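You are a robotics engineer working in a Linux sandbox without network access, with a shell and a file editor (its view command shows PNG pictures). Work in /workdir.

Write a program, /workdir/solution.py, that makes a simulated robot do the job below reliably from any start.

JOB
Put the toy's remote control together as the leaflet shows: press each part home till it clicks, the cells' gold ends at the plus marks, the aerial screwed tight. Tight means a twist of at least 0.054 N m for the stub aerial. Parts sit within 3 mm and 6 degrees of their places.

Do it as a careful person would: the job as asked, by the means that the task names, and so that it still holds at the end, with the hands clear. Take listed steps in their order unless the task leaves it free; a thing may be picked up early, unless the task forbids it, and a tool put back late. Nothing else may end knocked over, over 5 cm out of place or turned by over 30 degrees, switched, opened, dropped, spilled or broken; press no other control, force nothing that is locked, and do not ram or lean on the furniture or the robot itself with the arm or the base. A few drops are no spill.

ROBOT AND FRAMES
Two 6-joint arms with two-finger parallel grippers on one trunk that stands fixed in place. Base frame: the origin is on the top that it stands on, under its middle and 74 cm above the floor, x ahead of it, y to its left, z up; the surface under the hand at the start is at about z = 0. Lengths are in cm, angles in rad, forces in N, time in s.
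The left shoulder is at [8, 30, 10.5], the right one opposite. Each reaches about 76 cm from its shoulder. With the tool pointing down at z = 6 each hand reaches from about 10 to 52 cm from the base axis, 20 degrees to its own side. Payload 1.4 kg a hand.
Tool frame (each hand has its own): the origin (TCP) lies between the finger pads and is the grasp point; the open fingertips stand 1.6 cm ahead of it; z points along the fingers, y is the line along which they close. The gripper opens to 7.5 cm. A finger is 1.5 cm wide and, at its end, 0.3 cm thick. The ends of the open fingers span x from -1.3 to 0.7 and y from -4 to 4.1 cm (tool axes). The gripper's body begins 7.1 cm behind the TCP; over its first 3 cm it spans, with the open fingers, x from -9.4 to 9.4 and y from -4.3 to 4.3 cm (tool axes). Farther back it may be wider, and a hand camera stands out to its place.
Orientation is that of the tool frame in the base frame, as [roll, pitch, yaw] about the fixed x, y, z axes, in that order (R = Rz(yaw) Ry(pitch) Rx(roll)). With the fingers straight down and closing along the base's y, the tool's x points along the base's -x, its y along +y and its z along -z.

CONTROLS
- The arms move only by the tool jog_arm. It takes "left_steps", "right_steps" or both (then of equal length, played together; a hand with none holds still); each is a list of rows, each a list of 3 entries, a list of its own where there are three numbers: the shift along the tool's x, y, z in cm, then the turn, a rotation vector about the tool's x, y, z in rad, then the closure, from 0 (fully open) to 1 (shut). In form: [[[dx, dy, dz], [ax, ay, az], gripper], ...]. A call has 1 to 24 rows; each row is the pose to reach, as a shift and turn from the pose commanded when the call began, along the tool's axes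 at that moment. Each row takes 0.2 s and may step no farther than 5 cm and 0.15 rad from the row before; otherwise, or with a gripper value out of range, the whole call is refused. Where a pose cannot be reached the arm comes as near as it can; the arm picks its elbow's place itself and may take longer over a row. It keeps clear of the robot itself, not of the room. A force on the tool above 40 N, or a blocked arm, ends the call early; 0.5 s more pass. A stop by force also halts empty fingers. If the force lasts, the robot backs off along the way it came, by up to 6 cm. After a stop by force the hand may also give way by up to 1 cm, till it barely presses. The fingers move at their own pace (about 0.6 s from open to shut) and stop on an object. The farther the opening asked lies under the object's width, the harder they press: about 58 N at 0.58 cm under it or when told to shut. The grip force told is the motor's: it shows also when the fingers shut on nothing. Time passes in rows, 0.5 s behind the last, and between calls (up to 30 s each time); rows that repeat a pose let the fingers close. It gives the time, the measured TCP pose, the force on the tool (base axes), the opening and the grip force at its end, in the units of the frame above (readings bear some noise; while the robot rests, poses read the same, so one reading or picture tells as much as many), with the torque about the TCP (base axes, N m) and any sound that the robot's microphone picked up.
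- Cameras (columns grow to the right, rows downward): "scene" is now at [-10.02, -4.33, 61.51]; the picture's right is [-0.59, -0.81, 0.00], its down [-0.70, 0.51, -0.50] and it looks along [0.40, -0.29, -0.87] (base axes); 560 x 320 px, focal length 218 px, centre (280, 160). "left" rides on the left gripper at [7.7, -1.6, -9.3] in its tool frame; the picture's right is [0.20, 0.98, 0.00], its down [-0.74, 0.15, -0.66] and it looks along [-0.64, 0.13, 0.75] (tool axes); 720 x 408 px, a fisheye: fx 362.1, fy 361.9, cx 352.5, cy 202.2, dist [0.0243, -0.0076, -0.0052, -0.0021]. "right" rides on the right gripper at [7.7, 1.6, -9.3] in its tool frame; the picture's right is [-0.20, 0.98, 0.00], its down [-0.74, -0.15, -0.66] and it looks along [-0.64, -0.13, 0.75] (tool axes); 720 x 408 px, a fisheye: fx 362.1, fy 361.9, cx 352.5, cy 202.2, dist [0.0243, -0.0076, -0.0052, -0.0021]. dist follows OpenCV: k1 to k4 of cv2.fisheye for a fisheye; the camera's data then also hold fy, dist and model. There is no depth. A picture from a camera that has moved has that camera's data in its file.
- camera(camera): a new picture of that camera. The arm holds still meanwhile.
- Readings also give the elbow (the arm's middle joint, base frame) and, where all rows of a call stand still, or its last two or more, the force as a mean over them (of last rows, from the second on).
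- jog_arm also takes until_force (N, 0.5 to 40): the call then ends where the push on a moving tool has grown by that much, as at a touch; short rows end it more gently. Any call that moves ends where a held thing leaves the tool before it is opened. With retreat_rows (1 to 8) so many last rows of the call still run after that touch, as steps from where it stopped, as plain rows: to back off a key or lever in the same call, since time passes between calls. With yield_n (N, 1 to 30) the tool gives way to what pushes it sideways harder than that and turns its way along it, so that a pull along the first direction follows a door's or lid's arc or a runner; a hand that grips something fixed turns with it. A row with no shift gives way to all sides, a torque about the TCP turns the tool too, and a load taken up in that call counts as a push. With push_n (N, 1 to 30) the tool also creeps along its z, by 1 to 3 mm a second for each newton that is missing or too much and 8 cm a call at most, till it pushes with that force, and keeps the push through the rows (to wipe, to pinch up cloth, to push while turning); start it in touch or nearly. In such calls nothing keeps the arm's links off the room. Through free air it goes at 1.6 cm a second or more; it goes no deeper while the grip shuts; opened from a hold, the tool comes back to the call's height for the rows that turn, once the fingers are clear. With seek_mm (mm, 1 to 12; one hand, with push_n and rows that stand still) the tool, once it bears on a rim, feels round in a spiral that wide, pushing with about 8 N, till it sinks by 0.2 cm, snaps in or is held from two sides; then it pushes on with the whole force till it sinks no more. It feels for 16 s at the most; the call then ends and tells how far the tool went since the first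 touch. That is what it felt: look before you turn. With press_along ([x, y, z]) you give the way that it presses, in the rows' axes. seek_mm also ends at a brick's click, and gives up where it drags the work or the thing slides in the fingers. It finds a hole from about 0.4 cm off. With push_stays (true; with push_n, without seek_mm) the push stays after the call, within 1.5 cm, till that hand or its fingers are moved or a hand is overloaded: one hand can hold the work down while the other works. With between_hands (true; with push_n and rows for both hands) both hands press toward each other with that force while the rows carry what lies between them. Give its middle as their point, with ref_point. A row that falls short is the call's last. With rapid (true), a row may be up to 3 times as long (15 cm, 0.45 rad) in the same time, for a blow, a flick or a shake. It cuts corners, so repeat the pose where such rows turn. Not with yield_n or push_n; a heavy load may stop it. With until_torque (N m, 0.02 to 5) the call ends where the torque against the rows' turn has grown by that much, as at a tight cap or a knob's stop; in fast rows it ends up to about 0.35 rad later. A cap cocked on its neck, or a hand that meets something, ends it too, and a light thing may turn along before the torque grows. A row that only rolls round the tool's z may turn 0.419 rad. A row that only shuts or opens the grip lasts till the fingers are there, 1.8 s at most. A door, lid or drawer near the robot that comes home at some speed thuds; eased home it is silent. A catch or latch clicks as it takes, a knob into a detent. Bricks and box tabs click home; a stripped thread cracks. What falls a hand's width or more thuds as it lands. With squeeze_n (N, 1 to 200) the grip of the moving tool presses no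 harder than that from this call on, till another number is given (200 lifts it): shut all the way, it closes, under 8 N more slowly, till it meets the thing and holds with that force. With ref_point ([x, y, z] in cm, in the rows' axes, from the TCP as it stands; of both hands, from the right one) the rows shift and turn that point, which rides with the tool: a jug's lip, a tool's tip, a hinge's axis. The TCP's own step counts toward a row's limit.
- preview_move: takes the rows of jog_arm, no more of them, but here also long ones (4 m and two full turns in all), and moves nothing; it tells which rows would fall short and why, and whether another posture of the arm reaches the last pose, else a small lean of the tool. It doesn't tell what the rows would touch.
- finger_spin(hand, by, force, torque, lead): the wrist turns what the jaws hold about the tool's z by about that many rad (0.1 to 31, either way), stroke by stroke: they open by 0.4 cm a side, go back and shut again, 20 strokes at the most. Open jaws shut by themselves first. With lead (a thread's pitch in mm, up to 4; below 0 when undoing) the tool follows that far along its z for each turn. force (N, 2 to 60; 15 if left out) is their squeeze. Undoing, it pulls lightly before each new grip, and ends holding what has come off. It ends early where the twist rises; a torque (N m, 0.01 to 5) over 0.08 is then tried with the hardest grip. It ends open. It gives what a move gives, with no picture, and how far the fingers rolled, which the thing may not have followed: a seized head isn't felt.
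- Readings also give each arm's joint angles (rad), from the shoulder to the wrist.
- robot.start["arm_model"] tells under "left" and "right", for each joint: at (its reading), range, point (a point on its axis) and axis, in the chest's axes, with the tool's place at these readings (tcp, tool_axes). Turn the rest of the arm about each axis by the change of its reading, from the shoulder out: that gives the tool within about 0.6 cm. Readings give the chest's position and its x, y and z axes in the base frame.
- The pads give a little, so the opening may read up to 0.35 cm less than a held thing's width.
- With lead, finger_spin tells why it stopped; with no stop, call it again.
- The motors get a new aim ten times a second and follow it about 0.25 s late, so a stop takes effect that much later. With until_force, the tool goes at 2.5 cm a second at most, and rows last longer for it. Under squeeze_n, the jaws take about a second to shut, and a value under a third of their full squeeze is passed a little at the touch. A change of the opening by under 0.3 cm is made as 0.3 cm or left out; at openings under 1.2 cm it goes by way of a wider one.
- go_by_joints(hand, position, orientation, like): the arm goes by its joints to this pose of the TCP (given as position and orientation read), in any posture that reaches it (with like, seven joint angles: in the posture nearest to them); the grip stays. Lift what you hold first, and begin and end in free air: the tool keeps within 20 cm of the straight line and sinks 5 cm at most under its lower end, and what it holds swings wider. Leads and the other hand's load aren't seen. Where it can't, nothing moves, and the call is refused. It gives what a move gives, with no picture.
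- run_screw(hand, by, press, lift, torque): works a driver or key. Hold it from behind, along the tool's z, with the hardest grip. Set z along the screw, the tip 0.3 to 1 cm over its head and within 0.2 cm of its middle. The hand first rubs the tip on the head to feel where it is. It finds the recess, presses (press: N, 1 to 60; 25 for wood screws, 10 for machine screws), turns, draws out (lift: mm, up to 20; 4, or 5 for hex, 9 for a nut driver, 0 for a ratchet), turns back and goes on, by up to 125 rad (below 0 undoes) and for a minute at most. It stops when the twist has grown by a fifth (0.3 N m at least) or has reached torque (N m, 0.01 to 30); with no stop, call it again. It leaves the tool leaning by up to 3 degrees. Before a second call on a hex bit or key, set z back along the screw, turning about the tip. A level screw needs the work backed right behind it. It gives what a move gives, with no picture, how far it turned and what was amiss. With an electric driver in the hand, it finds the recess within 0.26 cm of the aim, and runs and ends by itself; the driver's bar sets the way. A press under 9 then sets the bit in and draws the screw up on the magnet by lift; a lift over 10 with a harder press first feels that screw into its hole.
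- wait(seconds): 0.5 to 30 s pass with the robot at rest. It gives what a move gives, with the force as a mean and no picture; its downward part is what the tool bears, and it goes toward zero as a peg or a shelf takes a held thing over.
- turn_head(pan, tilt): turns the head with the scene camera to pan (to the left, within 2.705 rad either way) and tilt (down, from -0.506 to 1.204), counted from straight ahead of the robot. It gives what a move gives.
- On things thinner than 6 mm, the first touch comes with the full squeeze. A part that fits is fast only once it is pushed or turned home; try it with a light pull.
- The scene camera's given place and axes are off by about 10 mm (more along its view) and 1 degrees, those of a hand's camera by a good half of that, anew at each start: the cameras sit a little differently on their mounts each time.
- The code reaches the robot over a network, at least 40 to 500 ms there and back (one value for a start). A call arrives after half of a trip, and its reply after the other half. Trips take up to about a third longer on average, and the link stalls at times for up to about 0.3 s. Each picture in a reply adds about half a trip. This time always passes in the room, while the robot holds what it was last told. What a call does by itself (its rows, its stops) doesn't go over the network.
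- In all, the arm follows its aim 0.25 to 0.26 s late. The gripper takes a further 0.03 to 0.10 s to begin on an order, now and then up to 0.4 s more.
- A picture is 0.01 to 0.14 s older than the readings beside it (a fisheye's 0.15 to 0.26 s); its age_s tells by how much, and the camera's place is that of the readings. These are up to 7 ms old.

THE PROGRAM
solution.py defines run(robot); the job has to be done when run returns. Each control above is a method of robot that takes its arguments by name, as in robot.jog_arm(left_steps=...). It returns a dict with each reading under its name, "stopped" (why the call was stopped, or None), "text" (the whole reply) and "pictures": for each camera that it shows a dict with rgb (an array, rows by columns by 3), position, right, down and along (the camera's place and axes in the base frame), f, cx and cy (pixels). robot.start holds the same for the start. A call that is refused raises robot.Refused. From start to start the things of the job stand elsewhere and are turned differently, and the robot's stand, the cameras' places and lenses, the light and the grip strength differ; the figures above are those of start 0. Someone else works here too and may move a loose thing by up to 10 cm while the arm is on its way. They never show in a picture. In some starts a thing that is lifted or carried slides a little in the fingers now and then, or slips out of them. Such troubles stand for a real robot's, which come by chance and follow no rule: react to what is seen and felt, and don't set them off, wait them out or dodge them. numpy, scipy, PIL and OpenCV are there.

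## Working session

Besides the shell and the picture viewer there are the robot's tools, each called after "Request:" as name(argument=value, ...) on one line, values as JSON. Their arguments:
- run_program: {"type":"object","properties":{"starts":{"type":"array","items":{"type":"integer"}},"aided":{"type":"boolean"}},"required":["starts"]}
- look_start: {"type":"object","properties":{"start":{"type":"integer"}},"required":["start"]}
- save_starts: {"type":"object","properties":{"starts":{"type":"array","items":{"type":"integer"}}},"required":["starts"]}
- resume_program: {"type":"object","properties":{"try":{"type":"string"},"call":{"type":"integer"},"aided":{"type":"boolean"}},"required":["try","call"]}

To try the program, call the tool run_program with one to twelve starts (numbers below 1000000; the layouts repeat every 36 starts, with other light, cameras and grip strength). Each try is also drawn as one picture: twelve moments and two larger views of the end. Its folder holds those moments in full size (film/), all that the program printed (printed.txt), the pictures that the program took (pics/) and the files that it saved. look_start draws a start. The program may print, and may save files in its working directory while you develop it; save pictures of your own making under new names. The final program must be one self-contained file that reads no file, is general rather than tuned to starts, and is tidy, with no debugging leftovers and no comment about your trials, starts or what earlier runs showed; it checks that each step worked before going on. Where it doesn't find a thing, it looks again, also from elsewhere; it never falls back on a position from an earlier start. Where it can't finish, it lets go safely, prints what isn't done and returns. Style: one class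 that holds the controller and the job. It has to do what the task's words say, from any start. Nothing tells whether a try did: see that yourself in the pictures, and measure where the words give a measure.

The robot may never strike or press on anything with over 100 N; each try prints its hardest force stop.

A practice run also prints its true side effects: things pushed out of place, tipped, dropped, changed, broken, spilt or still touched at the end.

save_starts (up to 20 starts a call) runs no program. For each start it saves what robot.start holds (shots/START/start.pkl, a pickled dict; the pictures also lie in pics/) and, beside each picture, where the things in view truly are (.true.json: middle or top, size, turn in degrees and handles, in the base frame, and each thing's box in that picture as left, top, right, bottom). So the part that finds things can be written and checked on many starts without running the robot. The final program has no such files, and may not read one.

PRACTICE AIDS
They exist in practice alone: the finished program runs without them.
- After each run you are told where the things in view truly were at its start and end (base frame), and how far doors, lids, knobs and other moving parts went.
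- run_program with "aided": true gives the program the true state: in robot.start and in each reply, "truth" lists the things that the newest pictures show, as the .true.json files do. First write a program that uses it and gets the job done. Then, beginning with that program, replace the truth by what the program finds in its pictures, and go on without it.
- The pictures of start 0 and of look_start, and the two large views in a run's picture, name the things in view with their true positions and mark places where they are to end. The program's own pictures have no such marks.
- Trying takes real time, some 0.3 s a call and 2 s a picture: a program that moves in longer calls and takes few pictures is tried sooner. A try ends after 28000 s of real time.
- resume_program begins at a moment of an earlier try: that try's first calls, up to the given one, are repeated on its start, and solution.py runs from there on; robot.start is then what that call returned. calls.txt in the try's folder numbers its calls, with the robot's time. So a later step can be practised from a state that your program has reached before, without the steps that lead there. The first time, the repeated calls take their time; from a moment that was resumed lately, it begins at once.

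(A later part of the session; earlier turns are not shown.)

```bash
cd /workdir && cat src/h_handle.py
```

```text
    # ------------------------------------------------------------ picking and placing

    def aim(self, arm, point, **view):
        """Points a hand's camera at a spot, with the fingers out of the way; tells whether that could be done."""
        if arm.closure > 0.8 and arm.held is None:
            self.set_opening(arm, 3)
        tool = self.vantage(arm, point, **view)
        if tool is None:
            return False
        try:
            self.travel(arm, tool)
        except RuntimeError:
            return False
        return True

    def touch(self, arm, force=2.5, rows=6):
        """Creeps straight down till the tool bears with that force."""
        self.case.group = None
        for push in (force, force + 1):
            self.jog(arm, [np.zeros(6)] * rows, True, push_n=push, press_along=(-self.tool(arm)[2, :3]).tolist())
            if self.reading[arm.hand + "_ft_force"][2] > 0.8 * force:
                break

    def bear(self, arm, start, end, turn=0.0):
        """Takes the downward force at the fingertips from start to end, and turns them clockwise about the upright.

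        Each joint is aimed as far beyond its place as the force will bend it, so that the push stays straight.
        """
        self.case.group, tool = None, self.tool(arm)
        tips = pose(carry(tool, (0.05, 0, TIP)))
        shares = np.r_[np.linspace(0, 1, max(5, int(turn / 0.125) + 2)), 1, 1]
        turns = np.array([flat(0, 0, 0, -turn * share) for share in shares])
        joints = backward(arm, tips @ turns @ inverse(tips) @ tool)
        joints -= [(start + share * (end - start)) * jacobian(arm, posture, tips[:3, 3])[2] / STIFFNESS
                   for share, posture in zip(shares, joints)]
        poses = forward(arm, joints - arm.bias)
        return self.jog(arm, [offset(poses[0], row) for row in poses[1:]], True)

    def press(self, arm, forces, lowest=-np.inf):
        """Presses harder and harder on what the tool touches, and eases off again.

        It ends at a click, or where the fingertips sink below the lowest height in the case, having slid off.
        """
        load = 0
        for force in forces:
            load = force if self.bear(arm, load, force) else 0
            if self.clicked or not load or self.lowest_tip(arm, self.case.pose) + GIVE * load < lowest:
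                break
        if load:
            self.bear(arm, load, 0)

    def lowest_tip(self, arm, frame=np.eye(4)):
        corners = [(x, side * (self.opening(arm) / 2 + 0.15), TIP) for x in (-0.3, 0.7) for side in (1, -1)]
        return carry(inverse(frame) @ self.tool(arm), corners)[:, 2].min()

    def sight(self, shot, thing):
        """Finds a thing anew, keeping the turn that the plan counts on."""
        before = thing.pose
        if self.locate(shot, thing, anywhere=True) is None:
            raise RuntimeError(f"the {thing.name} is not where it was")
        turn = yaw_of(thing.pose) - yaw_of(before)
        period = thing.kind.period
        self.put(thing, thing.pose @ flat(0, 0, 0, (wrap(turn, period) if period else 0) - turn))

    def pick(self, thing, plan):
        arm, hold = plan.arm, plan.hold
        self.set_opening(arm, plan.opening)
        support = self.support(thing, thing.pose[:2, 3])
        back, feels = not support.raised, hold.feels and support.firm
        self.travel(arm, withdrawn(thing.pose @ plan.approach, thing.kind.lift, back))
        planned = thing.pose
        for height in (2.2, 0.2 if feels else 0.0):
            shot = self.snap(arm)
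            self.sight(shot, thing)
            if np.linalg.norm(offset(planned, thing.pose) * (1, 1, 0, 0, 0, 6)) > 2.5:
                raise RuntimeError(f"the {thing.name} has been moved")
            self.move(arm, withdrawn(thing.pose @ plan.approach, height, back), within=0.15)
        if feels:
            self.touch(arm)
            shot.floor = self.lowest_tip(arm) - hold.ground
            self.trace("floor", shot.floor - thing.pose[2, 3])
            if shot.floor > thing.pose[2, 3] + 1.1:
                raise RuntimeError(f"the fingers met something beside the {thing.name}")
            self.sight(shot, thing)
            self.move(arm, thing.pose @ plan.approach, within=0.15)
        thing.handled = True
        self.grip(arm, GRIP)
        in_tool = inverse(self.tool(arm)) @ thing.pose
        self.trace("hold", offset(inverse(hold.tool), in_tool))
        if abs(arm.span - hold.width + 0.1) > min(0.35, hold.width / 2):
            raise RuntimeError(f"the grip on the {thing.name} failed")
        ideal = inverse(hold.tool)
        slip = np.r_[(in_tool - ideal)[:3, 3], rotvec(in_tool[:3, :3] @ ideal[:3, :3].T)] * (1, 0, 1, 0, 1, 0)
        arm.held, thing.holder, thing.group = thing, arm.hand, None
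        thing.in_tool = thing.anchor = pose(ideal[:3, 3] + slip[:3], rotation(slip[3:]) @ ideal[:3, :3])
        self.clicked = False
        if thing.astray and self.sticks(arm):
            self.leave_stuck(arm)
            raise RuntimeError(f"the {thing.name} sticks in the case")
        thing.astray = False
        self.rise(arm, 4.5, back)

    def sticks(self, arm):
        """Pulls lightly at the part in the fingers; if the case comes along, lowers both again."""
        start = self.tool(arm)
        spot = carry(inverse(self.case.pose) @ start, arm.held.in_tool[:3, 3])
        if arm.held is self.case or self.beyond(self.case, carry(self.case.pose, spot)) > 0 or spot[2] > 4.5:
            return False
        self.move(arm, shifted(start, 1.3 * EZ), within=0.2)
        shot = self.masked(self.snap(arm), self.case)
        along, behind = inverse(start @ arm.mount) @ self.case.pose, inverse(shot.camera) @ self.case.pose
        fits = [self.rate(shot, self.case, T, belief(T, [0.5] * 3 + [0.08] * 3), (10, 6, 4, 2.5, 1.5))
                for T in (along, behind)]
        best = max(fits, key=lambda result: result.quality)
        gone = carry(inverse(best.pose) @ along, spot)[2] - spot[2]
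        self.trace("pull", (round(gone, 2), [round(result.quality, 2) for result in fits]))
        if best.quality < 0.45 or gone > 0.6:
            return False
        self.move(arm, start, within=0.4)
        return True

    def leave_stuck(self, arm):
        part = arm.held
        self.let_go(arm, 0.45)
        part.seated, part.stuck = inverse(self.case.pose) @ part.pose, True
        reshape(part, upright(part.name))

    def set_down(self, arm, goal):
        """Sets the part in the fingers on the table."""
        part = arm.held
        tool = goal @ inverse(part.in_tool)
        self.travel(arm, shifted(tool, 4.5 * EZ))
        self.move(arm, shifted(tool, 0.7 * EZ))
        self.touch(arm)
        self.let_go(arm, 1.2)
        self.rise(arm, part.kind.lift)

    def check_held(self, shot, carried):
        """Measures how the part sits in the fingers; one that has been carried may have slid.

        A long part fits well even then, so it is sought more widely for as long as it stands out from the case. A true
        slide shows as a shift in the picture; a fit that differs in depth alone is a false one.
        """
        part = shot.arm.held
        result = self.measure_held(shot)
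        long, high = part.kind.high[0] > 2, self.height(shot.arm, np.eye(4)) > 4.5
        if long and high or (long or carried) and result.merit < 1.2:
            wider = self.measure_held(shot, True)
            sight, slide = unit(result.pose[:3, 3]), (wider.pose - result.pose)[:3, 3]
            shows = abs(sight @ slide) < 1.5 * np.linalg.norm(np.cross(sight, slide)) + 0.2
            if shows and wider.merit > result.merit + 0.15 and wider.quality > 0.55:
                result, part.anchor = wider, shot.arm.mount @ wider.pose
        part.in_tool = shot.arm.mount @ result.pose

    def compare(self, arm, seat, carried=False):
        """How far the part in the fingers is from a pose in the case's frame, by one picture of both."""
        shot = self.snap(arm)
        if self.locate(shot, self.case, anywhere=True) is None:
            raise RuntimeError("the case is not where it was")
        self.check_held(shot, carried)
        miss = offset(self.case.pose @ seat, self.tool(arm) @ arm.held.in_tool)
        self.trace("miss", miss)
        return miss

    def stroke(self, arm, goal, lift=1.6, aside=(0, 0)):
        """Lifts the tool and lowers it to the goal, from that far aside.

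        The joints' friction acts alike in every stroke, so it cancels.
        """
        start = self.tool(arm)
        top = pose((*goal[:2, 3] + aside, max(goal[2, 3] + lift, start[2, 3])), goal[:3, :3])
        raised = pose((*start[:2, 3], top[2, 3]), start[:3, :3])
        poses = np.vstack([[start], glide(start, raised, 2), glide(raised, top, 3), glide(top, goal, 6), [goal]])
        joints = backward(arm, poses)
        if leeway(arm, joints).min() < -0.01:
            raise RuntimeError("a pose is out of reach")
        poses = forward(arm, joints - arm.bias)
        self.jog(arm, [offset(poses[0], row) for row in poses[1:]], True)

    def steer(self, arm, seat, tolerance, tries):
        """Brings the part in the fingers to a pose in the case's frame."""
        for _ in range(tries):
            (self.move if tolerance > 0.3 else self.stroke)(arm, self.case.pose @ seat @ inverse(arm.held.in_tool))
            if self.off_by(arm.held, self.compare(arm, seat, True)) < tolerance:
                return

    def off_by(self, part, miss):
        return np.hypot(miss[0], abs(miss[1]) + part.kind.high[0] * abs(miss[5]))

    def learn_depth(self, arm, excess):
        """The part bore on something that much earlier than expected: it lies farther along the line of sight."""
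        part = arm.held
        sight = part.in_tool[:3, 3] - arm.mount[:3, 3]
        part.in_tool = part.anchor = shifted(part.in_tool, sight * excess / -(self.tool(arm)[2, :3] @ sight))

    def height(self, arm, seat):
        """How far the part in the fingers is above its seat, by the last picture and the readings since."""
        return offset(self.case.pose @ seat, self.tool(arm) @ arm.held.in_tool)[2]

    def approach(self, arm, place, seat):
        """Brings the part in the fingers to just above its place."""
        above = shifted(seat, (0, 1.5 * (place.name == "face cover"), 4.5))
        for _ in range(3):
            self.travel(arm, self.case.pose @ above @ inverse(arm.held.in_tool))
            if np.linalg.norm(self.compare(arm, above, True)[:2]) < 2:
                break
        self.steer(arm, shifted(seat, (place.rim + 1.4) * EZ), 0.5, 3)
        self.steer(arm, shifted(seat, (place.rim + 0.35) * EZ), 0.12, 3)

    def tap(self, arm, seat, shift, aside=(0, 0)):
        """Sets the part in the fingers lightly on the case, that far from its seat, and tells where it has landed."""
        self.stroke(arm, self.case.pose @ seat @ pose(shift) @ inverse(arm.held.in_tool), aside=aside)
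        self.touch(arm, 3.5)
        return self.compare(arm, seat)

    def insert(self, arm, place, seat):
        """Taps the part on its place till it sinks onto its pins, and presses it.

        The picture tells little of a small part's depth; its landings beside the pins do. A part that lands on the
        same spot wherever it is aimed is led there by its pins.
        """
        part, small = arm.held, arm.held.kind.high[0] < 2
        spots = lattice(np.eye(3), (0.4, 0.4, 0), (16, 16, 0))
        odds = (1 + (spots ** 2).sum(1) / 0.15 ** 2) ** -2.5
        if place.spot is None:
            beside = 0.45 * part.in_tool[1, :3] * (1, 1, 0) + (place.rim - 0.2) * EZ
            self.learn_depth(arm, np.clip(self.tap(arm, seat, beside)[2] - place.rim, -0.3, 0.6))
        level, taps, doubted = place.rim - 0.2, [], not small
        while len(taps) < 12:
            aim = spots[(np.exp(-((spots[:, None] - spots) ** 2).sum(2) / 0.1 ** 2) @ odds).argmax()]
            miss = self.tap(arm, seat, aim + min(level, place.rim) * EZ)
            level = miss[2]
            taps.append((aim[:2], miss[:2]))
            aims, landings = np.linalg.norm(np.ptp(taps[-4:], axis=0), axis=1)
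            if len(taps) > 3 and aims > 0.2 and landings < 0.1:
                self.learn_depth(arm, level - place.entered + 0.15)
                level = place.entered - 0.15
            if not self.clicked and (level < place.entered or np.linalg.norm(miss[:2] - aim[:2]) < 0.1):
                self.press(arm, place.pushes[:1 if len(taps) < 4 or np.linalg.norm(miss[:2]) > 0.15 else 3])
                if not self.clicked and self.height(arm, seat) < place.entered:
                    self.press(arm, place.pushes[1:])
                    if self.sticks(arm) if part.name == "aerial" else doubted or place.spot is None:
                        return
                    doubted = True
                if not self.clicked and part.name != "aerial":
                    level = self.compare(arm, seat)[2]
            if self.clicked:
                return
            for spot, share in ((miss, 0.75), (aim, 0.3)):
                odds *= 1 - share * np.exp(-(((spots[:, :2] - spot[:2]) ** 2).sum(1) / 0.11 ** 2) ** 2)
            if small:
                excess = np.clip(0.7 * (level - place.rim), -0.1 - 0.25 * (level < place.entered), 0.3)
                self.learn_depth(arm, excess)
                level -= excess
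        raise RuntimeError(f"the {part.name} does not go onto its pins")

    def lay_on(self, arm, place, seat):
        """Lays the battery cover over its pins, as deep as the face cover lets the fingers go, and drops it on them.

        It comes down at a slant and meets the face cover's side, which sets it straight.
        """
        part, height = arm.held, place.rim
        for tries in range(14):
            inward = -0.15 if height > place.rim + 0.45 else 0.15
            miss = self.tap(arm, seat, (0, inward, place.rim) @ seat[:3, :3], -0.8 * self.case.pose[:2, 1])
            height = miss[2]
            if height < place.rim + 0.2 + 0.02 * tries and self.off_by(part, miss) < 0.08 + 0.01 * tries:
                return self.drop(arm)
        raise RuntimeError("the battery cover does not go onto its pins")

    def drop(self, arm):
        """Opens the fingers a little. A part that stays on top of its pins would topple, so it is gripped again."""
        part = arm.held
        self.let_go(arm, 0.45)
        shot = self.snap(arm)
        guesses = [inverse(shot.camera) @ shifted(part.pose, -depth * EZ) for depth in (0, 0.5)]
        fits = [self.rate(shot, part, T, belief(T, (0.02, 0.05, 0.3, 0.01, 0.01, 0.005)), others=self.remote_in(shot))
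                for T in guesses]
        sunk = -offset(guesses[0], max(fits, key=lambda result: result.merit).pose)[2]
        self.trace("drop", round(sunk, 2))
        if sunk < 0.3:
            self.grip(arm, GRIP)
            if arm.span > 0.5:
                arm.held, part.holder = part, arm.hand
                raise RuntimeError(f"the {part.name} has not dropped onto its pins")

    def clear_rim(self, arm):
        """Lifts the fingertips over the case's rim, since they would jam in it if they opened there."""
        lack = RIM + 0.25 - self.lowest_tip(arm, self.case.pose)
        if lack > 0.1:
            self.move(arm, shifted(self.tool(arm), lack * EZ), within=0.1)

    def let_go(self, arm, extra=0.7):
        part = arm.held
        self.put(part, self.tool(arm) @ part.in_tool)
        opening = min(self.opening(arm) + extra, 7.5)
        for _ in range(3):
            if self.set_opening(arm, opening) and self.opening(arm) > opening - 0.3:
                break
        arm.held = part.holder = part.group = None

    # ------------------------------------------------------------ working with shut fingertips

    def harmless(self, place=None):
        """The things of the remote that the fingertips may come near: the low ones and the one on that place."""
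        return [t for t in self.remote() if t.place is place or t.name not in ("aerial", "knob", "switch")]

    def hover(self, tools, extra, skip, gap=0.0):
        """Brings the fingertips over the handiest of some tool poses in the case's frame; gives the arm and pose."""
        costs = np.add([self.awkwardness(arm, self.case.pose @ tools, gap, skip) for arm in self.arms.values()], extra)
        if not np.isfinite(np.min(costs)):
            raise RuntimeError("no hand gets there")
        hand, way = np.unravel_index(np.argmin(costs), np.shape(costs))
        arm = self.arms[HANDS[hand]]
        self.set_opening(arm, gap)
        self.travel(arm, shifted(self.case.pose @ tools[way], 4.5 * EZ))
        self.sight(self.snap(arm), self.case)
        self.move(arm, shifted(self.case.pose @ tools[way], 2.2 * EZ))
        return arm, tools[way]

    def push_home(self, place):
        """Presses a part that lies on its place."""
        yaws = np.add.outer((0, PI), (0, 0.2, -0.2)).ravel() if place.gap else ROUND
        ways = np.array([(yaw, pitch) for yaw in yaws for pitch in (0, 0.15, -0.15, 0.35, -0.35)])
        tools = np.array([flat(*place.spot) @ poke(*way) for way in ways])
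        arm, tool = self.hover(tools, abs(np.sin(ways)) @ (2, 5), self.harmless(place), place.gap)
        for tries in range(6):
            self.stroke(arm, shifted(self.case.pose @ tool, 0.9 * EZ), 1.2)
            self.sight(self.snap(arm), self.case)
            miss = offset(self.case.pose @ tool, self.tool(arm))
            self.trace("tips", miss)
            if np.linalg.norm(miss[:2]) < 0.12 + 0.02 * tries:
                break
        self.touch(arm)
        self.press(arm, PUSHES, place.spot[2] - 0.3)
        self.rise(arm, 4.5)

    def shove(self, spot, heading):
        """Sweeps the fingertips level up to a spot of the remote's outline, which pushes in what stands out there."""
        ways = np.array([(yaw, back, side) for yaw in (PI, PI / 2, -PI / 2) for back in (0, 0.2, 0.4, 0.6)
                         for side in (0, 0.25, -0.25, 0.5, -0.5)])
        tools = np.array([flat(*spot, heading) @ pose(-1.6 * EX, -back * EY) @ pose(turn=side * EX) @ poke(yaw, 0)
                          for yaw, back, side in ways])
        ahead, skip = rotation(heading * EZ)[:, 0], self.harmless()
        ends = [self.awkwardness(arm, self.case.pose @ shifted(tools, 1.85 * ahead), 0.0, skip)
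                for arm in self.arms.values()]
        arm, tool = self.hover(tools, ends + abs(ways[:, 1:]).sum(1), skip)
        self.sight(self.snap(arm), self.case)
        self.move(arm, self.case.pose @ tool, within=0.15)
        self.case.group = None
        self.move(arm, self.case.pose @ shifted(tool, 1.85 * ahead), 0.3)
        self.move(arm, self.case.pose @ shifted(tool, 0.5 * ahead), within=0.6)
        self.rise(arm, 4.5)

    def square_up(self):
        """Pushes the battery cover flush with the face cover's ends and side, so that it drops onto its pins.

        A side that no hand gets to is left out.
        """
        for spot, heading in (((7.5, -0.8, 2.05), PI), ((-7.5, -0.8, 2.05), 0), ((0, -3.1, 2.05), PI / 2)):
            try:
                self.shove(spot, heading)
            except RuntimeError as trouble:
                self.trace("left out", trouble)
                self.free_hands()

    # ------------------------------------------------------------ the aerial's thread

    def on_stud(self, yaw):
        """The tool with its fingertips around the aerial's foot; at yaw 0 they flare away from the knob beside it."""
        return self.case.pose @ flat(STUD, BOARD_ROW) @ grasp(0, 3.4, yaw)

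    def sweep(self, arm):
        """The first and the last yaw of the longest clockwise stroke that the arm can make on the aerial."""
        yaws = np.arange(1.8, -1.9, -0.2)
        costs = self.awkwardness(arm, np.array([self.on_stud(yaw) for yaw in yaws]), 2.0, self.remote(), 1.5)
        spans = [(yaws[a], yaws[b]) for a in range(len(yaws)) for b in range(a, min(a + 13, len(yaws)))
                 if (costs[a:b + 1] < 1.3).all()]
        return max(spans, key=lambda span: span[0] - span[1] - 0.002 * abs(sum(span)), default=(yaws[0], yaws[0]))

    def regrip(self, arm):
        """Takes the aerial's foot anew, at the beginning of a stroke."""
        yaw = self.sweep(arm)[0]
        self.set_opening(arm, 2.0)
        self.move(arm, pose((*self.tool(arm)[:2, 3], self.on_stud(yaw)[2, 3] + 1.2), self.tool(arm)[:3, :3]), within=1)
        self.move(arm, shifted(self.on_stud(yaw), 1.2 * EZ), within=0.3)
        self.sight(self.snap(arm), self.case)
        self.move(arm, self.on_stud(yaw), within=0.15)
        self.grip(arm, GRIP)
        if abs(self.opening(arm) - 1.28) > 0.25:
            raise RuntimeError("the fingers missed the aerial")

    def twist(self, arm):
        return np.mean([self.call("wait", seconds=0.5)[arm.hand + "_torque"][2] for _ in range(8)])

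    def run_down(self, arm):
        """Turns the aerial down its thread in long strokes till near the end, and reads the twist that this takes."""
        thread = self.thread
        while thread.left > 0.1:
            start, case = yaw_of(self.tool(arm)), yaw_of(self.case.pose)
            span = -yaw_of(inverse(self.on_stud(self.sweep(arm)[1])) @ self.tool(arm))
            self.bear(arm, 0, 10)
            self.bear(arm, 10, 10, min(max(span, 0.4), 2.4, thread.left + 0.1))
            turn = wrap(start - yaw_of(self.tool(arm)))
            thread.left -= turn
            if thread.left < 6 or not thread.twists:
                thread.twists.append(self.twist(arm))
            self.bear(arm, 10, 0)
            self.regrip(arm)
            dragged = wrap(case - yaw_of(self.case.pose))
            thread.left = thread.left + dragged if dragged < 0.5 * turn + 0.1 else 0
        self.trace("free", np.round(thread.twists, 3))

    def screw_tight(self, arm):
        """Turns the aerial in short steps till it is tight, and gives the twist beyond that of the free thread.

        The hand bears down meanwhile, which keeps the case from turning along.
        """
        most, case = 0, yaw_of(self.case.pose)
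        for _ in range(12):
            span = -yaw_of(inverse(self.on_stud(self.sweep(arm)[1])) @ self.tool(arm))
            self.bear(arm, 0, 19)
            for _ in range(int(np.clip(span / 0.12, 3, 6))):
                self.bear(arm, 19, 19, 0.12)
                most = max(most, self.twist(arm) - np.median(self.thread.twists))
                self.trace("twist", round(most, 3))
                if most > 1.5 * TIGHT:
                    break
            self.bear(arm, 19, 0)
            if most > 1.5 * TIGHT:
                break
            self.regrip(arm)
            if wrap(case - yaw_of(self.case.pose)) > 0.3:
                break
        return most
```

```bash
cd /workdir && cat src/j_job.py src/g_plan.py
```

```text
    # ------------------------------------------------------------ the job

    def station_costs(self, poses):
        """How awkward the work would be with the case at each of the poses."""
        spots = [(x, y, 2.0, yaw) for x, y in ((4.1, BOARD_ROW), (-4.1, BOARD_ROW), (2.8, CELL_ROW), (-2.8, CELL_ROW))
                 for yaw in (0, PI)]
        spots += [(STUD, BOARD_ROW, 3.4, yaw) for yaw in np.arange(-1.8, 1.9, 0.45)]
        tools = (poses[:, None] @ np.array([flat(x, y) @ grasp(0, z, yaw) for x, y, z, yaw in spots])).reshape(-1, 4, 4)
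        costs = np.array([self.awkwardness(arm, tools, 2.5, self.remote()).reshape(len(poses), -1)
                          for arm in self.arms.values()])
        parts = np.minimum(costs[..., 0:8:2], costs[..., 1:8:2])
        turning = (costs[..., 8:] < 1.3).sum(2).max(0)
        return (np.minimum(parts.min(0), 6).sum(1) + 0.3 * np.minimum(parts.max(0), 3).sum(1)
                + 0.6 * np.maximum(6 - turning, 0) ** 1.5)

    def settle_case(self, patience):
        """Moves the case to where both hands can work on it, unless it lies about as well where it is."""
        self.find(self.case)
        spots = []
        for poses in self.free_spots(self.case):
            if len(spots) < 9 and all(np.linalg.norm(poses[0][:2, 3] - other[0][:2, 3]) > 3.5 for other in spots):
                spots.append(poses)
        poses = np.vstack([self.case.pose[None]] + spots)
        costs = self.station_costs(poses)
        self.trace("station", (costs[0], costs.min(), poses[costs.argmin()][:2, 3], yaw_of(poses[costs.argmin()])))
        if costs[0] > costs.min() + patience:
            better = costs < costs.min() + patience / 2
            plan = self.fetch(self.case, poses[better], self.remote(), extra=2 * costs[better])
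            self.set_down(plan.arm, poses[better][plan.goal])
            self.find(self.case)

    def seats(self, place):
        """The poses in which a part may sit on a place; a cell's gold end belongs at the plus mark."""
        if place.name != "cell":
            yaws = np.arange(0, 2 * PI - 0.01, KINDS[place.name].period or PI / 6)
            return [place.pose @ flat(0, 0, 0, yaw) for yaw in yaws]
        plus = self.plus[int(place.pose[0, 3] < 0)]
        if abs(plus) < 0.3:
            raise RuntimeError("the plus mark can't be made out")
        return [place.pose @ flat(0, 0, 0, PI * (plus < 0))]

    def demands(self, place):
        """The goals for a part that is to go on a place, what lies in the fingers' way, and how tool poses suit."""
        sweeps = {hand: self.sweep(arm) for hand, arm in self.arms.items() if place.name == "aerial"}

        def suits(arm, tools):
            yaws = np.arctan2(*-(inverse(self.case.pose) @ tools)[:, 1::-1, 0].T)
            if sweeps:
                first, last = sweeps[arm.hand]
                return abs(yaws - first) + 3 * (2.4 - first + last)
            blind = (place.name == "face cover") & ((inverse(self.case.pose) @ tools @ arm.mount)[:, 1, 3] > BOARD_ROW)
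            return np.where(place.free | (abs(np.sin(yaws)) < 0.3), 6.0 * blind, np.inf)

        tilt = pose(place.pose[:3, 3], place.tilt * EX) @ pose(-place.pose[:3, 3])
        return Rec(tilt=tilt, goals=self.case.pose @ tilt @ self.seats(place), suits=suits,
                   skip=[t for t in self.remote() if t.name != "aerial"])

    def stand_up(self, part, demands):
        """Tips a part that lies on its side over the edge of its foot till it falls upright."""
        standing = new_thing(upright(part.name))
        onward = self.place_costs(standing, demands.goals, demands.skip, demands.suits).min(0)
        onward += [hold.cost for hold in GRASPS[standing.name]]
        spots = []
        for poses in self.free_spots(part, part.pose[:2, 3])[:1] + self.free_spots(part):
            if len(spots) < 5 and all(np.linalg.norm(poses[0][:2, 3] - other[0][:2, 3]) > 5 for other in spots):
                spots.append(poses)
        poses, ways = np.vstack(spots), len(part.kind.tipped)
        further = (self.place_costs(standing, poses, [part]) + onward).min((1, 2))
        goals = (poses[:, None] @ part.kind.tipped).reshape(-1, 4, 4)
        plan = self.fetch(part, goals, extra=np.repeat(np.minimum(further, 5), ways))
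        self.set_down(plan.arm, goals[plan.goal])
        reshape(part, standing.name)
        part.pose = poses[plan.goal // ways]
        self.find(part)
        if part.name != standing.name:
            raise RuntimeError(f"the {standing.name} has fallen over again")

    def bring(self, part, place):
        """Takes a part to its place and puts it on its pins."""
        self.find(part)
        demands = self.demands(place)
        if part.name != place.name:
            self.stand_up(part, demands)
        plan = self.fetch(part, demands.goals, demands.skip, demands.suits)
        arm, seat = plan.arm, self.seats(place)[plan.goal]
        part.in_tool = part.anchor = part.in_tool @ inverse(demands.tilt @ seat) @ seat
        self.approach(arm, place, seat)
        (self.lay_on if place.entered is None else self.insert)(arm, place, seat)
        if part.name == "aerial":
            arm.held = part.holder = None
            part.seated = seat
            return
        if part.name == "cell":
            self.clear_rim(arm)
        if arm.held is not None:
            self.let_go(arm, 0.45 if part.name == "cell" else 0.7)
        part.fast = self.clicked
        part.seated = seat if part.fast or place.spot is None else shifted(seat, 0.4 * EZ)
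        self.rise(arm, 4.5)
        self.sight(self.snap(arm), self.case)

    def sits(self, part, seat):
        """Tells whether a picture shows the part in its seat."""
        shot = self.snap(self.busy)
        self.sight(shot, self.case)
        T = inverse(shot.camera) @ self.case.pose @ seat
        prior = belief(T, (0.1, 0.1, 0.05, 0.02, 0.02, 0.02))
        found = self.rate(shot, part, T, prior, (10, 6, 4, 2.5, 1.5), self.remote_in(shot))
        self.trace("seat", (part.name, round(found.quality, 2), round(found.score, 2), offset(T, found.pose)))
        return found.merit > 0.9 and np.linalg.norm(offset(T, found.pose)[:2]) < 0.25

    def fasten(self, part, place):
        """Makes a part that lies on its place sit home; if it won't, it is taken for loose again."""
        seat = max(self.seats(place), key=lambda seat: np.sum(seat[:3, :3] * part.seated[:3, :3]))
        if place.spot is not None and not self.clicked:
            if place.entered is None and part.pushes % 3:
                self.square_up()
            self.push_home(place)
        part.fast = self.clicked or part.stuck or place.spot is None and self.sits(part, seat)
        if part.fast:
            part.seated = seat
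            return
        part.pushes += 1
        if part.pushes % (3 if place.entered is None else 2) == 0:
            self.tumble(part)
        raise RuntimeError(f"the {part.name} does not sit home")

    def tighten(self, part, place):
        """Screws down the aerial, which sits on its stud."""
        if self.thread is None:
            self.thread = Rec(left=THREAD - 0.6, twists=[])
            part.seated, part.fast = shifted(place.pose, -0.2 * EZ), True
            self.put(self.case, self.case.pose)
        arm = self.busy
        if arm.closure < 1:
            arm = max(self.arms.values(), key=lambda a: np.subtract(*self.sweep(a)))
            over = [within_reach(arm, shifted(self.on_stud(self.sweep(arm)[0]), height * EZ)) for height in (8.5, 4)]
            self.set_opening(arm, 3.2)
            self.travel(arm, over[0])
            self.sight(self.snap(arm), self.case)
            self.move(arm, over[1])
            self.regrip(arm)
        self.run_down(arm)
        part.seated[2, 3] = 2.63
        twist = self.screw_tight(arm)
        self.set_opening(arm, 2.0)
        self.rise(arm, 2)
        self.set_opening(arm, 3.2)
        self.rise(arm, 7)
        if twist < 1.2 * TIGHT:
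            raise RuntimeError("the aerial is not tight")

    def fit_part(self, place):
        part = next((t for t in self.things if t.place is place), None)
        if part is None:
            spare = [t for t in self.things if t.place is None and upright(t.name) == place.name]
            part = min(spare, key=lambda t: np.inf if t.pose is None else self.beyond(self.case, t.pose[:2, 3]))
            part.place = place
        if part.seated is None:
            if self.shunned:
                self.tumble(part)
            if len(self.shunned) in (4, 8) and part.pose is not None and self.beyond(self.case, part.pose[:2, 3]) > 2:
                self.settle_case(0.5)
            self.bring(part, place)
        if part.name == "aerial":
            self.tighten(part, place)
        elif not part.fast:
            self.fasten(part, place)

    def press_again(self, places, count):
        """Presses at one place after the other, using up the list, till that many parts are latched."""
        while places and self.latched < count:
            self.clicked = False
            self.push_home(places.pop())
        if self.latched < count:
            print("A part has come loose and does not click home again.")
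            self.latched = count

    def secure(self, fitted):
        """Sees to it that each part with a latch has clicked once more than it has popped loose.

        The sound does not tell which part it was, so those that no cover hides are tried, covers first.
        """
        places = [place for place in fitted if place.spot is not None]
        covers = [place for place in places if place.name.endswith("cover")]
        bare = [place for place in places
                if place.pose[2, 3] > 3 or all(cover.pose[1, 3] * place.pose[1, 3] < 0 for cover in covers)]
        self.attempt(self.press_again, 2 * (bare + covers), len(places))

    def free_hands(self):
        """Puts down what a hand still holds, and lifts the hands."""
        for arm in self.arms.values():
            part = arm.held
            if part is not None and self.empty(arm):
                self.let_go(arm, 2.5)
                self.put(part, flat(*part.pose[:2, 3], part.kind.stand, yaw_of(part.pose)))
                part.trust = 0.0
            elif part is not None and self.sticks(arm):
                self.leave_stuck(arm)
            elif part is not None:
                self.rise(arm, 3)
                self.put_aside(arm)
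            elif 0.2 < self.opening(arm) and arm.closure == 1:
                self.set_opening(arm, self.opening(arm) + 0.7)
            if self.tool(arm)[2, 3] < 12:
                self.rise(arm, 13 - self.tool(arm)[2, 3])

    def put_aside(self, arm):
        part = arm.held
        for poses in self.free_spots(part, self.tool(arm)[:2, 3])[::3]:
            costs = self.awkwardness(arm, poses @ inverse(part.in_tool), self.opening(arm) + 1.2, [part])
            if costs.min() < 2:
                return self.set_down(arm, poses[costs.argmin()])
        raise RuntimeError(f"there is no room for the {part.name}")

    def attempt(self, step, *arguments):
        """Does a step; where it goes wrong, frees the hands, looks for the case again and begins anew."""
        self.shunned = []
        for failures in range(12):
            try:
                if failures:
                    self.free_hands()
                    if self.tuned():
                        self.find(self.case)
                return step(*arguments)
            except TROUBLES as trouble:
                self.trace("TROUBLE", trouble)
                self.shunned.append((self.busy.hand, self.tool(self.busy)))
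                last = trouble
        raise last

    def stand_back(self):
        """Ends with empty, lifted hands. A part that can't be put aside is lowered and let go where it is."""
        for in_place in (False, False, True):
            try:
                for arm in self.arms.values():
                    if in_place and arm.held is not None:
                        self.touch(arm, rows=24)
                        self.let_go(arm)
                return self.free_hands()
            except TROUBLES as trouble:
                last = trouble
        print(f"The hands are not clear because {last}.")

    def work(self):
        done = 0
        try:
            for arm in self.arms.values():
                self.attempt(self.calibrate_camera, arm)
            self.attempt(self.survey)
            self.attempt(self.take_stock)
            self.attempt(self.settle_case, 1.5)
            for place in PLACES:
                self.attempt(self.fit_part, place)
                done += 1
                self.secure(PLACES[:done])
        except TROUBLES as trouble:
            print(f"Stopped because {trouble}. Not done: " + ", ".join(place.name for place in PLACES[done:]))
        self.stand_back()


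def run(robot):
    Assembler(robot).work()

    # ------------------------------------------------------------ planning

    def awkwardness(self, arm, tools, opening, skip, lift=4.5, back=False):
        """What it costs to come to each tool pose, from above or along the fingers; infinite where that can't be done.

        Poses like those in which the present step has gone wrong cost more. The fingers may brush what lies beside a
        part that is astray.
        """
        stack = np.stack([withdrawn(tools, distance, back) for distance in (0, lift / 3, lift)])
        joints = backward(arm, stack)
        slack = leeway(arm, joints).min(0)
        costs = np.where(slack > 0.03, 4 * np.maximum(0.2 - slack, 0), np.inf)
        able = np.isfinite(costs)
        if able.any():
            room, near, fenced = [gaps.reshape(3, -1).min(0) for gaps in self.clearance(
                arm, joints[:, able].reshape(-1, 6), opening, skip, load=False, partner=False)]
            least = -0.6 if any(t.astray for t in skip) else 0.08
            crowding = 0.5 * np.maximum(3.2 - room, 0) ** 2 + 2.5 * np.maximum(2 - fenced, 0)
            crowding += 2 * np.maximum(0.6 - near, 0) + 12 * np.maximum(-near, 0)
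            costs[able] += np.where((room > 0.7) & (near > least) & (fenced > -1), crowding, np.inf)
        for hand, tool in self.shunned:
            costs += (hand == arm.hand) * np.exp(-(((tools - tool) / (0.6, 0.6, 0.6, 10)) ** 2).sum((1, 2)))
        return costs

    def pick_options(self, thing):
        """For each arm and hold: the cost of taking a thing where it lies, the opening and the tool's pose on it.

        The more often the step has gone wrong, the more of the choice is left to chance.
        """
        holds = GRASPS[thing.name]
        wide, narrow = np.minimum(holds[0].width + np.array([holds[0].spare, 0.75]), 7.5)
        support = self.support(thing, thing.pose[:2, 3])
        skip = [thing, self.rest] if support.raised else [thing]
        styles = [(wide, 0, 0, 0), (narrow, 0, 0, 0.4), (narrow, 0.7, 0, 3), (narrow, -0.7, 0, 3)]
        if thing.astray:
            styles += [(narrow, slant, lift, 0.5 + 3 * lift) for slant in (0, 0.3, -0.3) for lift in (0, 0.2)]
        costs, openings, approaches = [], [], []
        for opening, slant, lift, extra in styles:
            sink = 0.15 * (thing.name == "cell" and not support.firm)
            tools = shifted(np.array([slanted(hold, slant, opening) for hold in holds]), (lift - sink) * EZ)
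            extra = extra + self.random.uniform(0, 0.6 * len(self.shunned), len(tools))
            costs.append([self.awkwardness(arm, thing.pose @ tools, opening, skip, thing.kind.lift, not support.raised)
                          + extra for arm in self.arms.values()])
            openings.append(opening)
            approaches.append(tools)
        best = np.argmin(costs, 0)
        return Rec(costs=np.min(costs, 0) + [hold.cost for hold in holds], openings=np.array(openings)[best],
                   approaches=np.array(approaches)[best, np.arange(len(holds))])

    def place_costs(self, thing, goals, skip=(), suits=None):
        """For each goal, arm and hold: the cost of setting a thing there; suits rates the tool poses for an arm."""
        holds = GRASPS[thing.name]
        tools = (np.asarray(goals)[:, None] @ np.array([hold.tool for hold in holds])).reshape(-1, 4, 4)
        costs = []
        for arm in self.arms.values():
            extra = suits(arm, tools) if suits else np.zeros(len(tools))
            able = np.isfinite(extra)
            extra[able] += self.awkwardness(arm, tools[able], holds[0].width + 0.6, [thing, *skip])
            costs.append(extra.reshape(len(goals), -1))
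        return np.stack(costs, 1)

    def plan(self, thing, picks, places):
        """The cheapest way to take a thing straight to one of the goals that the costs of places are for."""
        totals = picks.costs + places
        goal, arm, hold = np.unravel_index(totals.argmin(), totals.shape)
        return Rec(arm=self.arms[HANDS[arm]], hold=GRASPS[thing.name][hold], goal=goal, cost=totals.min(),
                   pick=(arm, hold), opening=picks.openings[arm, hold], approach=picks.approaches[arm, hold])

    def allowed(self, thing, plan):
        """Close to the robot itself, asks it whether the arm may come to the planned hold."""
        arm, back = plan.arm, not self.support(thing, thing.pose[:2, 3]).raised
        joints = backward(arm, np.array([withdrawn(thing.pose @ plan.approach, distance, back)
                                         for distance in (thing.kind.lift, 2.2, -0.2)]))
        if self.clearance(arm, joints, plan.opening)[2].min() > 4:
            return True
        self.set_opening(arm, plan.opening)
        self.make_room(arm, np.linspace(self.joints(arm), joints[0], 4))
        path = self.way(arm, joints[0])
        if path is None:
            return False
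        poses = forward(arm, np.vstack([path[np.linspace(0, len(path) - 1, 16).astype(int)], joints[1:]]) - arm.bias)
        reply = self.call("preview_move", **self.steps(arm, [offset(poses[0], row) for row in poses[1:]]))
        return "every row is in reach" in reply["text"]

    def free_spots(self, thing, near=(24, 0), margin=2.5):
        """Spots on the bare table, the best first, each as the poses in which the thing has room there."""
        grid = lattice(np.eye(3), (14, 44, 0), (7, 22, 0)) + (26, 0, 0)
        poses = np.array([[flat(x, y, thing.kind.stand, yaw) for yaw in ROUND] for x, y, _ in grid])
        body = lattice(np.eye(3), (thing.kind.high - thing.kind.low) / 2, (4, 1, 0)) + thing.kind.middle
        points = carry_all(poses, body) * (1, 1, 0)
        gaps = box_gaps([column(*box) for box in self.boxes([thing]) + self.room + self.stand], points).min(-1)
        costs = np.linalg.norm(grid[:, :2] - near, axis=1) + 2 * np.maximum(margin + 3 - gaps.max(1), 0)
        return [poses[k][gaps[k] > margin] for k in np.argsort(costs) if gaps[k].max() > margin]

    def relay(self, thing, picks, onward):
        """The best plan for setting a thing down where a hand can take it on; onward are the costs from there."""
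        plans, tried = [], []
        for poses in self.free_spots(thing):
            if len(tried) == 14 or plans and plans[0].cost < 0.4 * len(tried) + 2 + picks.costs.min():
                break
            if all(np.linalg.norm(poses[0][:2, 3] - spot) > 5 for spot in tried):
                tried.append(poses[0][:2, 3])
                there = self.place_costs(thing, poses)
                further = (there + onward + [hold.cost for hold in GRASPS[thing.name]]).min((1, 2))
                plan = self.plan(thing, picks, there + np.minimum(further, 20)[:, None, None])
                plan.spot = poses[plan.goal]
                plans = sorted(plans + [plan], key=lambda p: p.cost)
        if not plans or not np.isfinite(plans[0].cost):
            raise RuntimeError(f"no hand can take the {thing.name}")
        return plans[0]

    def choose(self, thing, places, patience):
        """The plan for the next pick: straight to a goal, or else to a spot on the table."""
        picks = self.pick_options(thing)
        for _ in range(25):
            plan = self.plan(thing, picks, places)
            plan.spot = None
            if plan.cost >= places.min() + patience or not self.support(thing, thing.pose[:2, 3]).firm:
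                plan = self.relay(thing, picks, places.min(0))
            self.trace("plan", (thing.name, plan.arm.hand, plan.cost, places.min(), None if plan.spot is None else plan.spot[:2, 3]))
            if self.allowed(thing, plan):
                return plan
            picks.costs[plan.pick] = np.inf
        raise RuntimeError(f"no hand may take the {thing.name}")

    def fetch(self, thing, goals, skip=(), suits=None, extra=0.0):
        """Takes a thing so that it can be brought to one of the goals, by way of the table if need be."""
        name, places = thing.name, self.place_costs(thing, goals, skip, suits) + np.reshape(extra, (-1, 1, 1))
        if not np.isfinite(places.min()):
            raise RuntimeError(f"no hand reaches the place for the {name}")
        for patience in (2.5, 5, 50, 50):
            plan = self.choose(thing, places, patience)
            self.pick(thing, plan)
            if plan.spot is None:
                return plan
            self.set_down(plan.arm, plan.spot)
            self.find(thing)
            if thing.name != name:
                break
        raise RuntimeError(f"the {name} can't be taken to its place")
```

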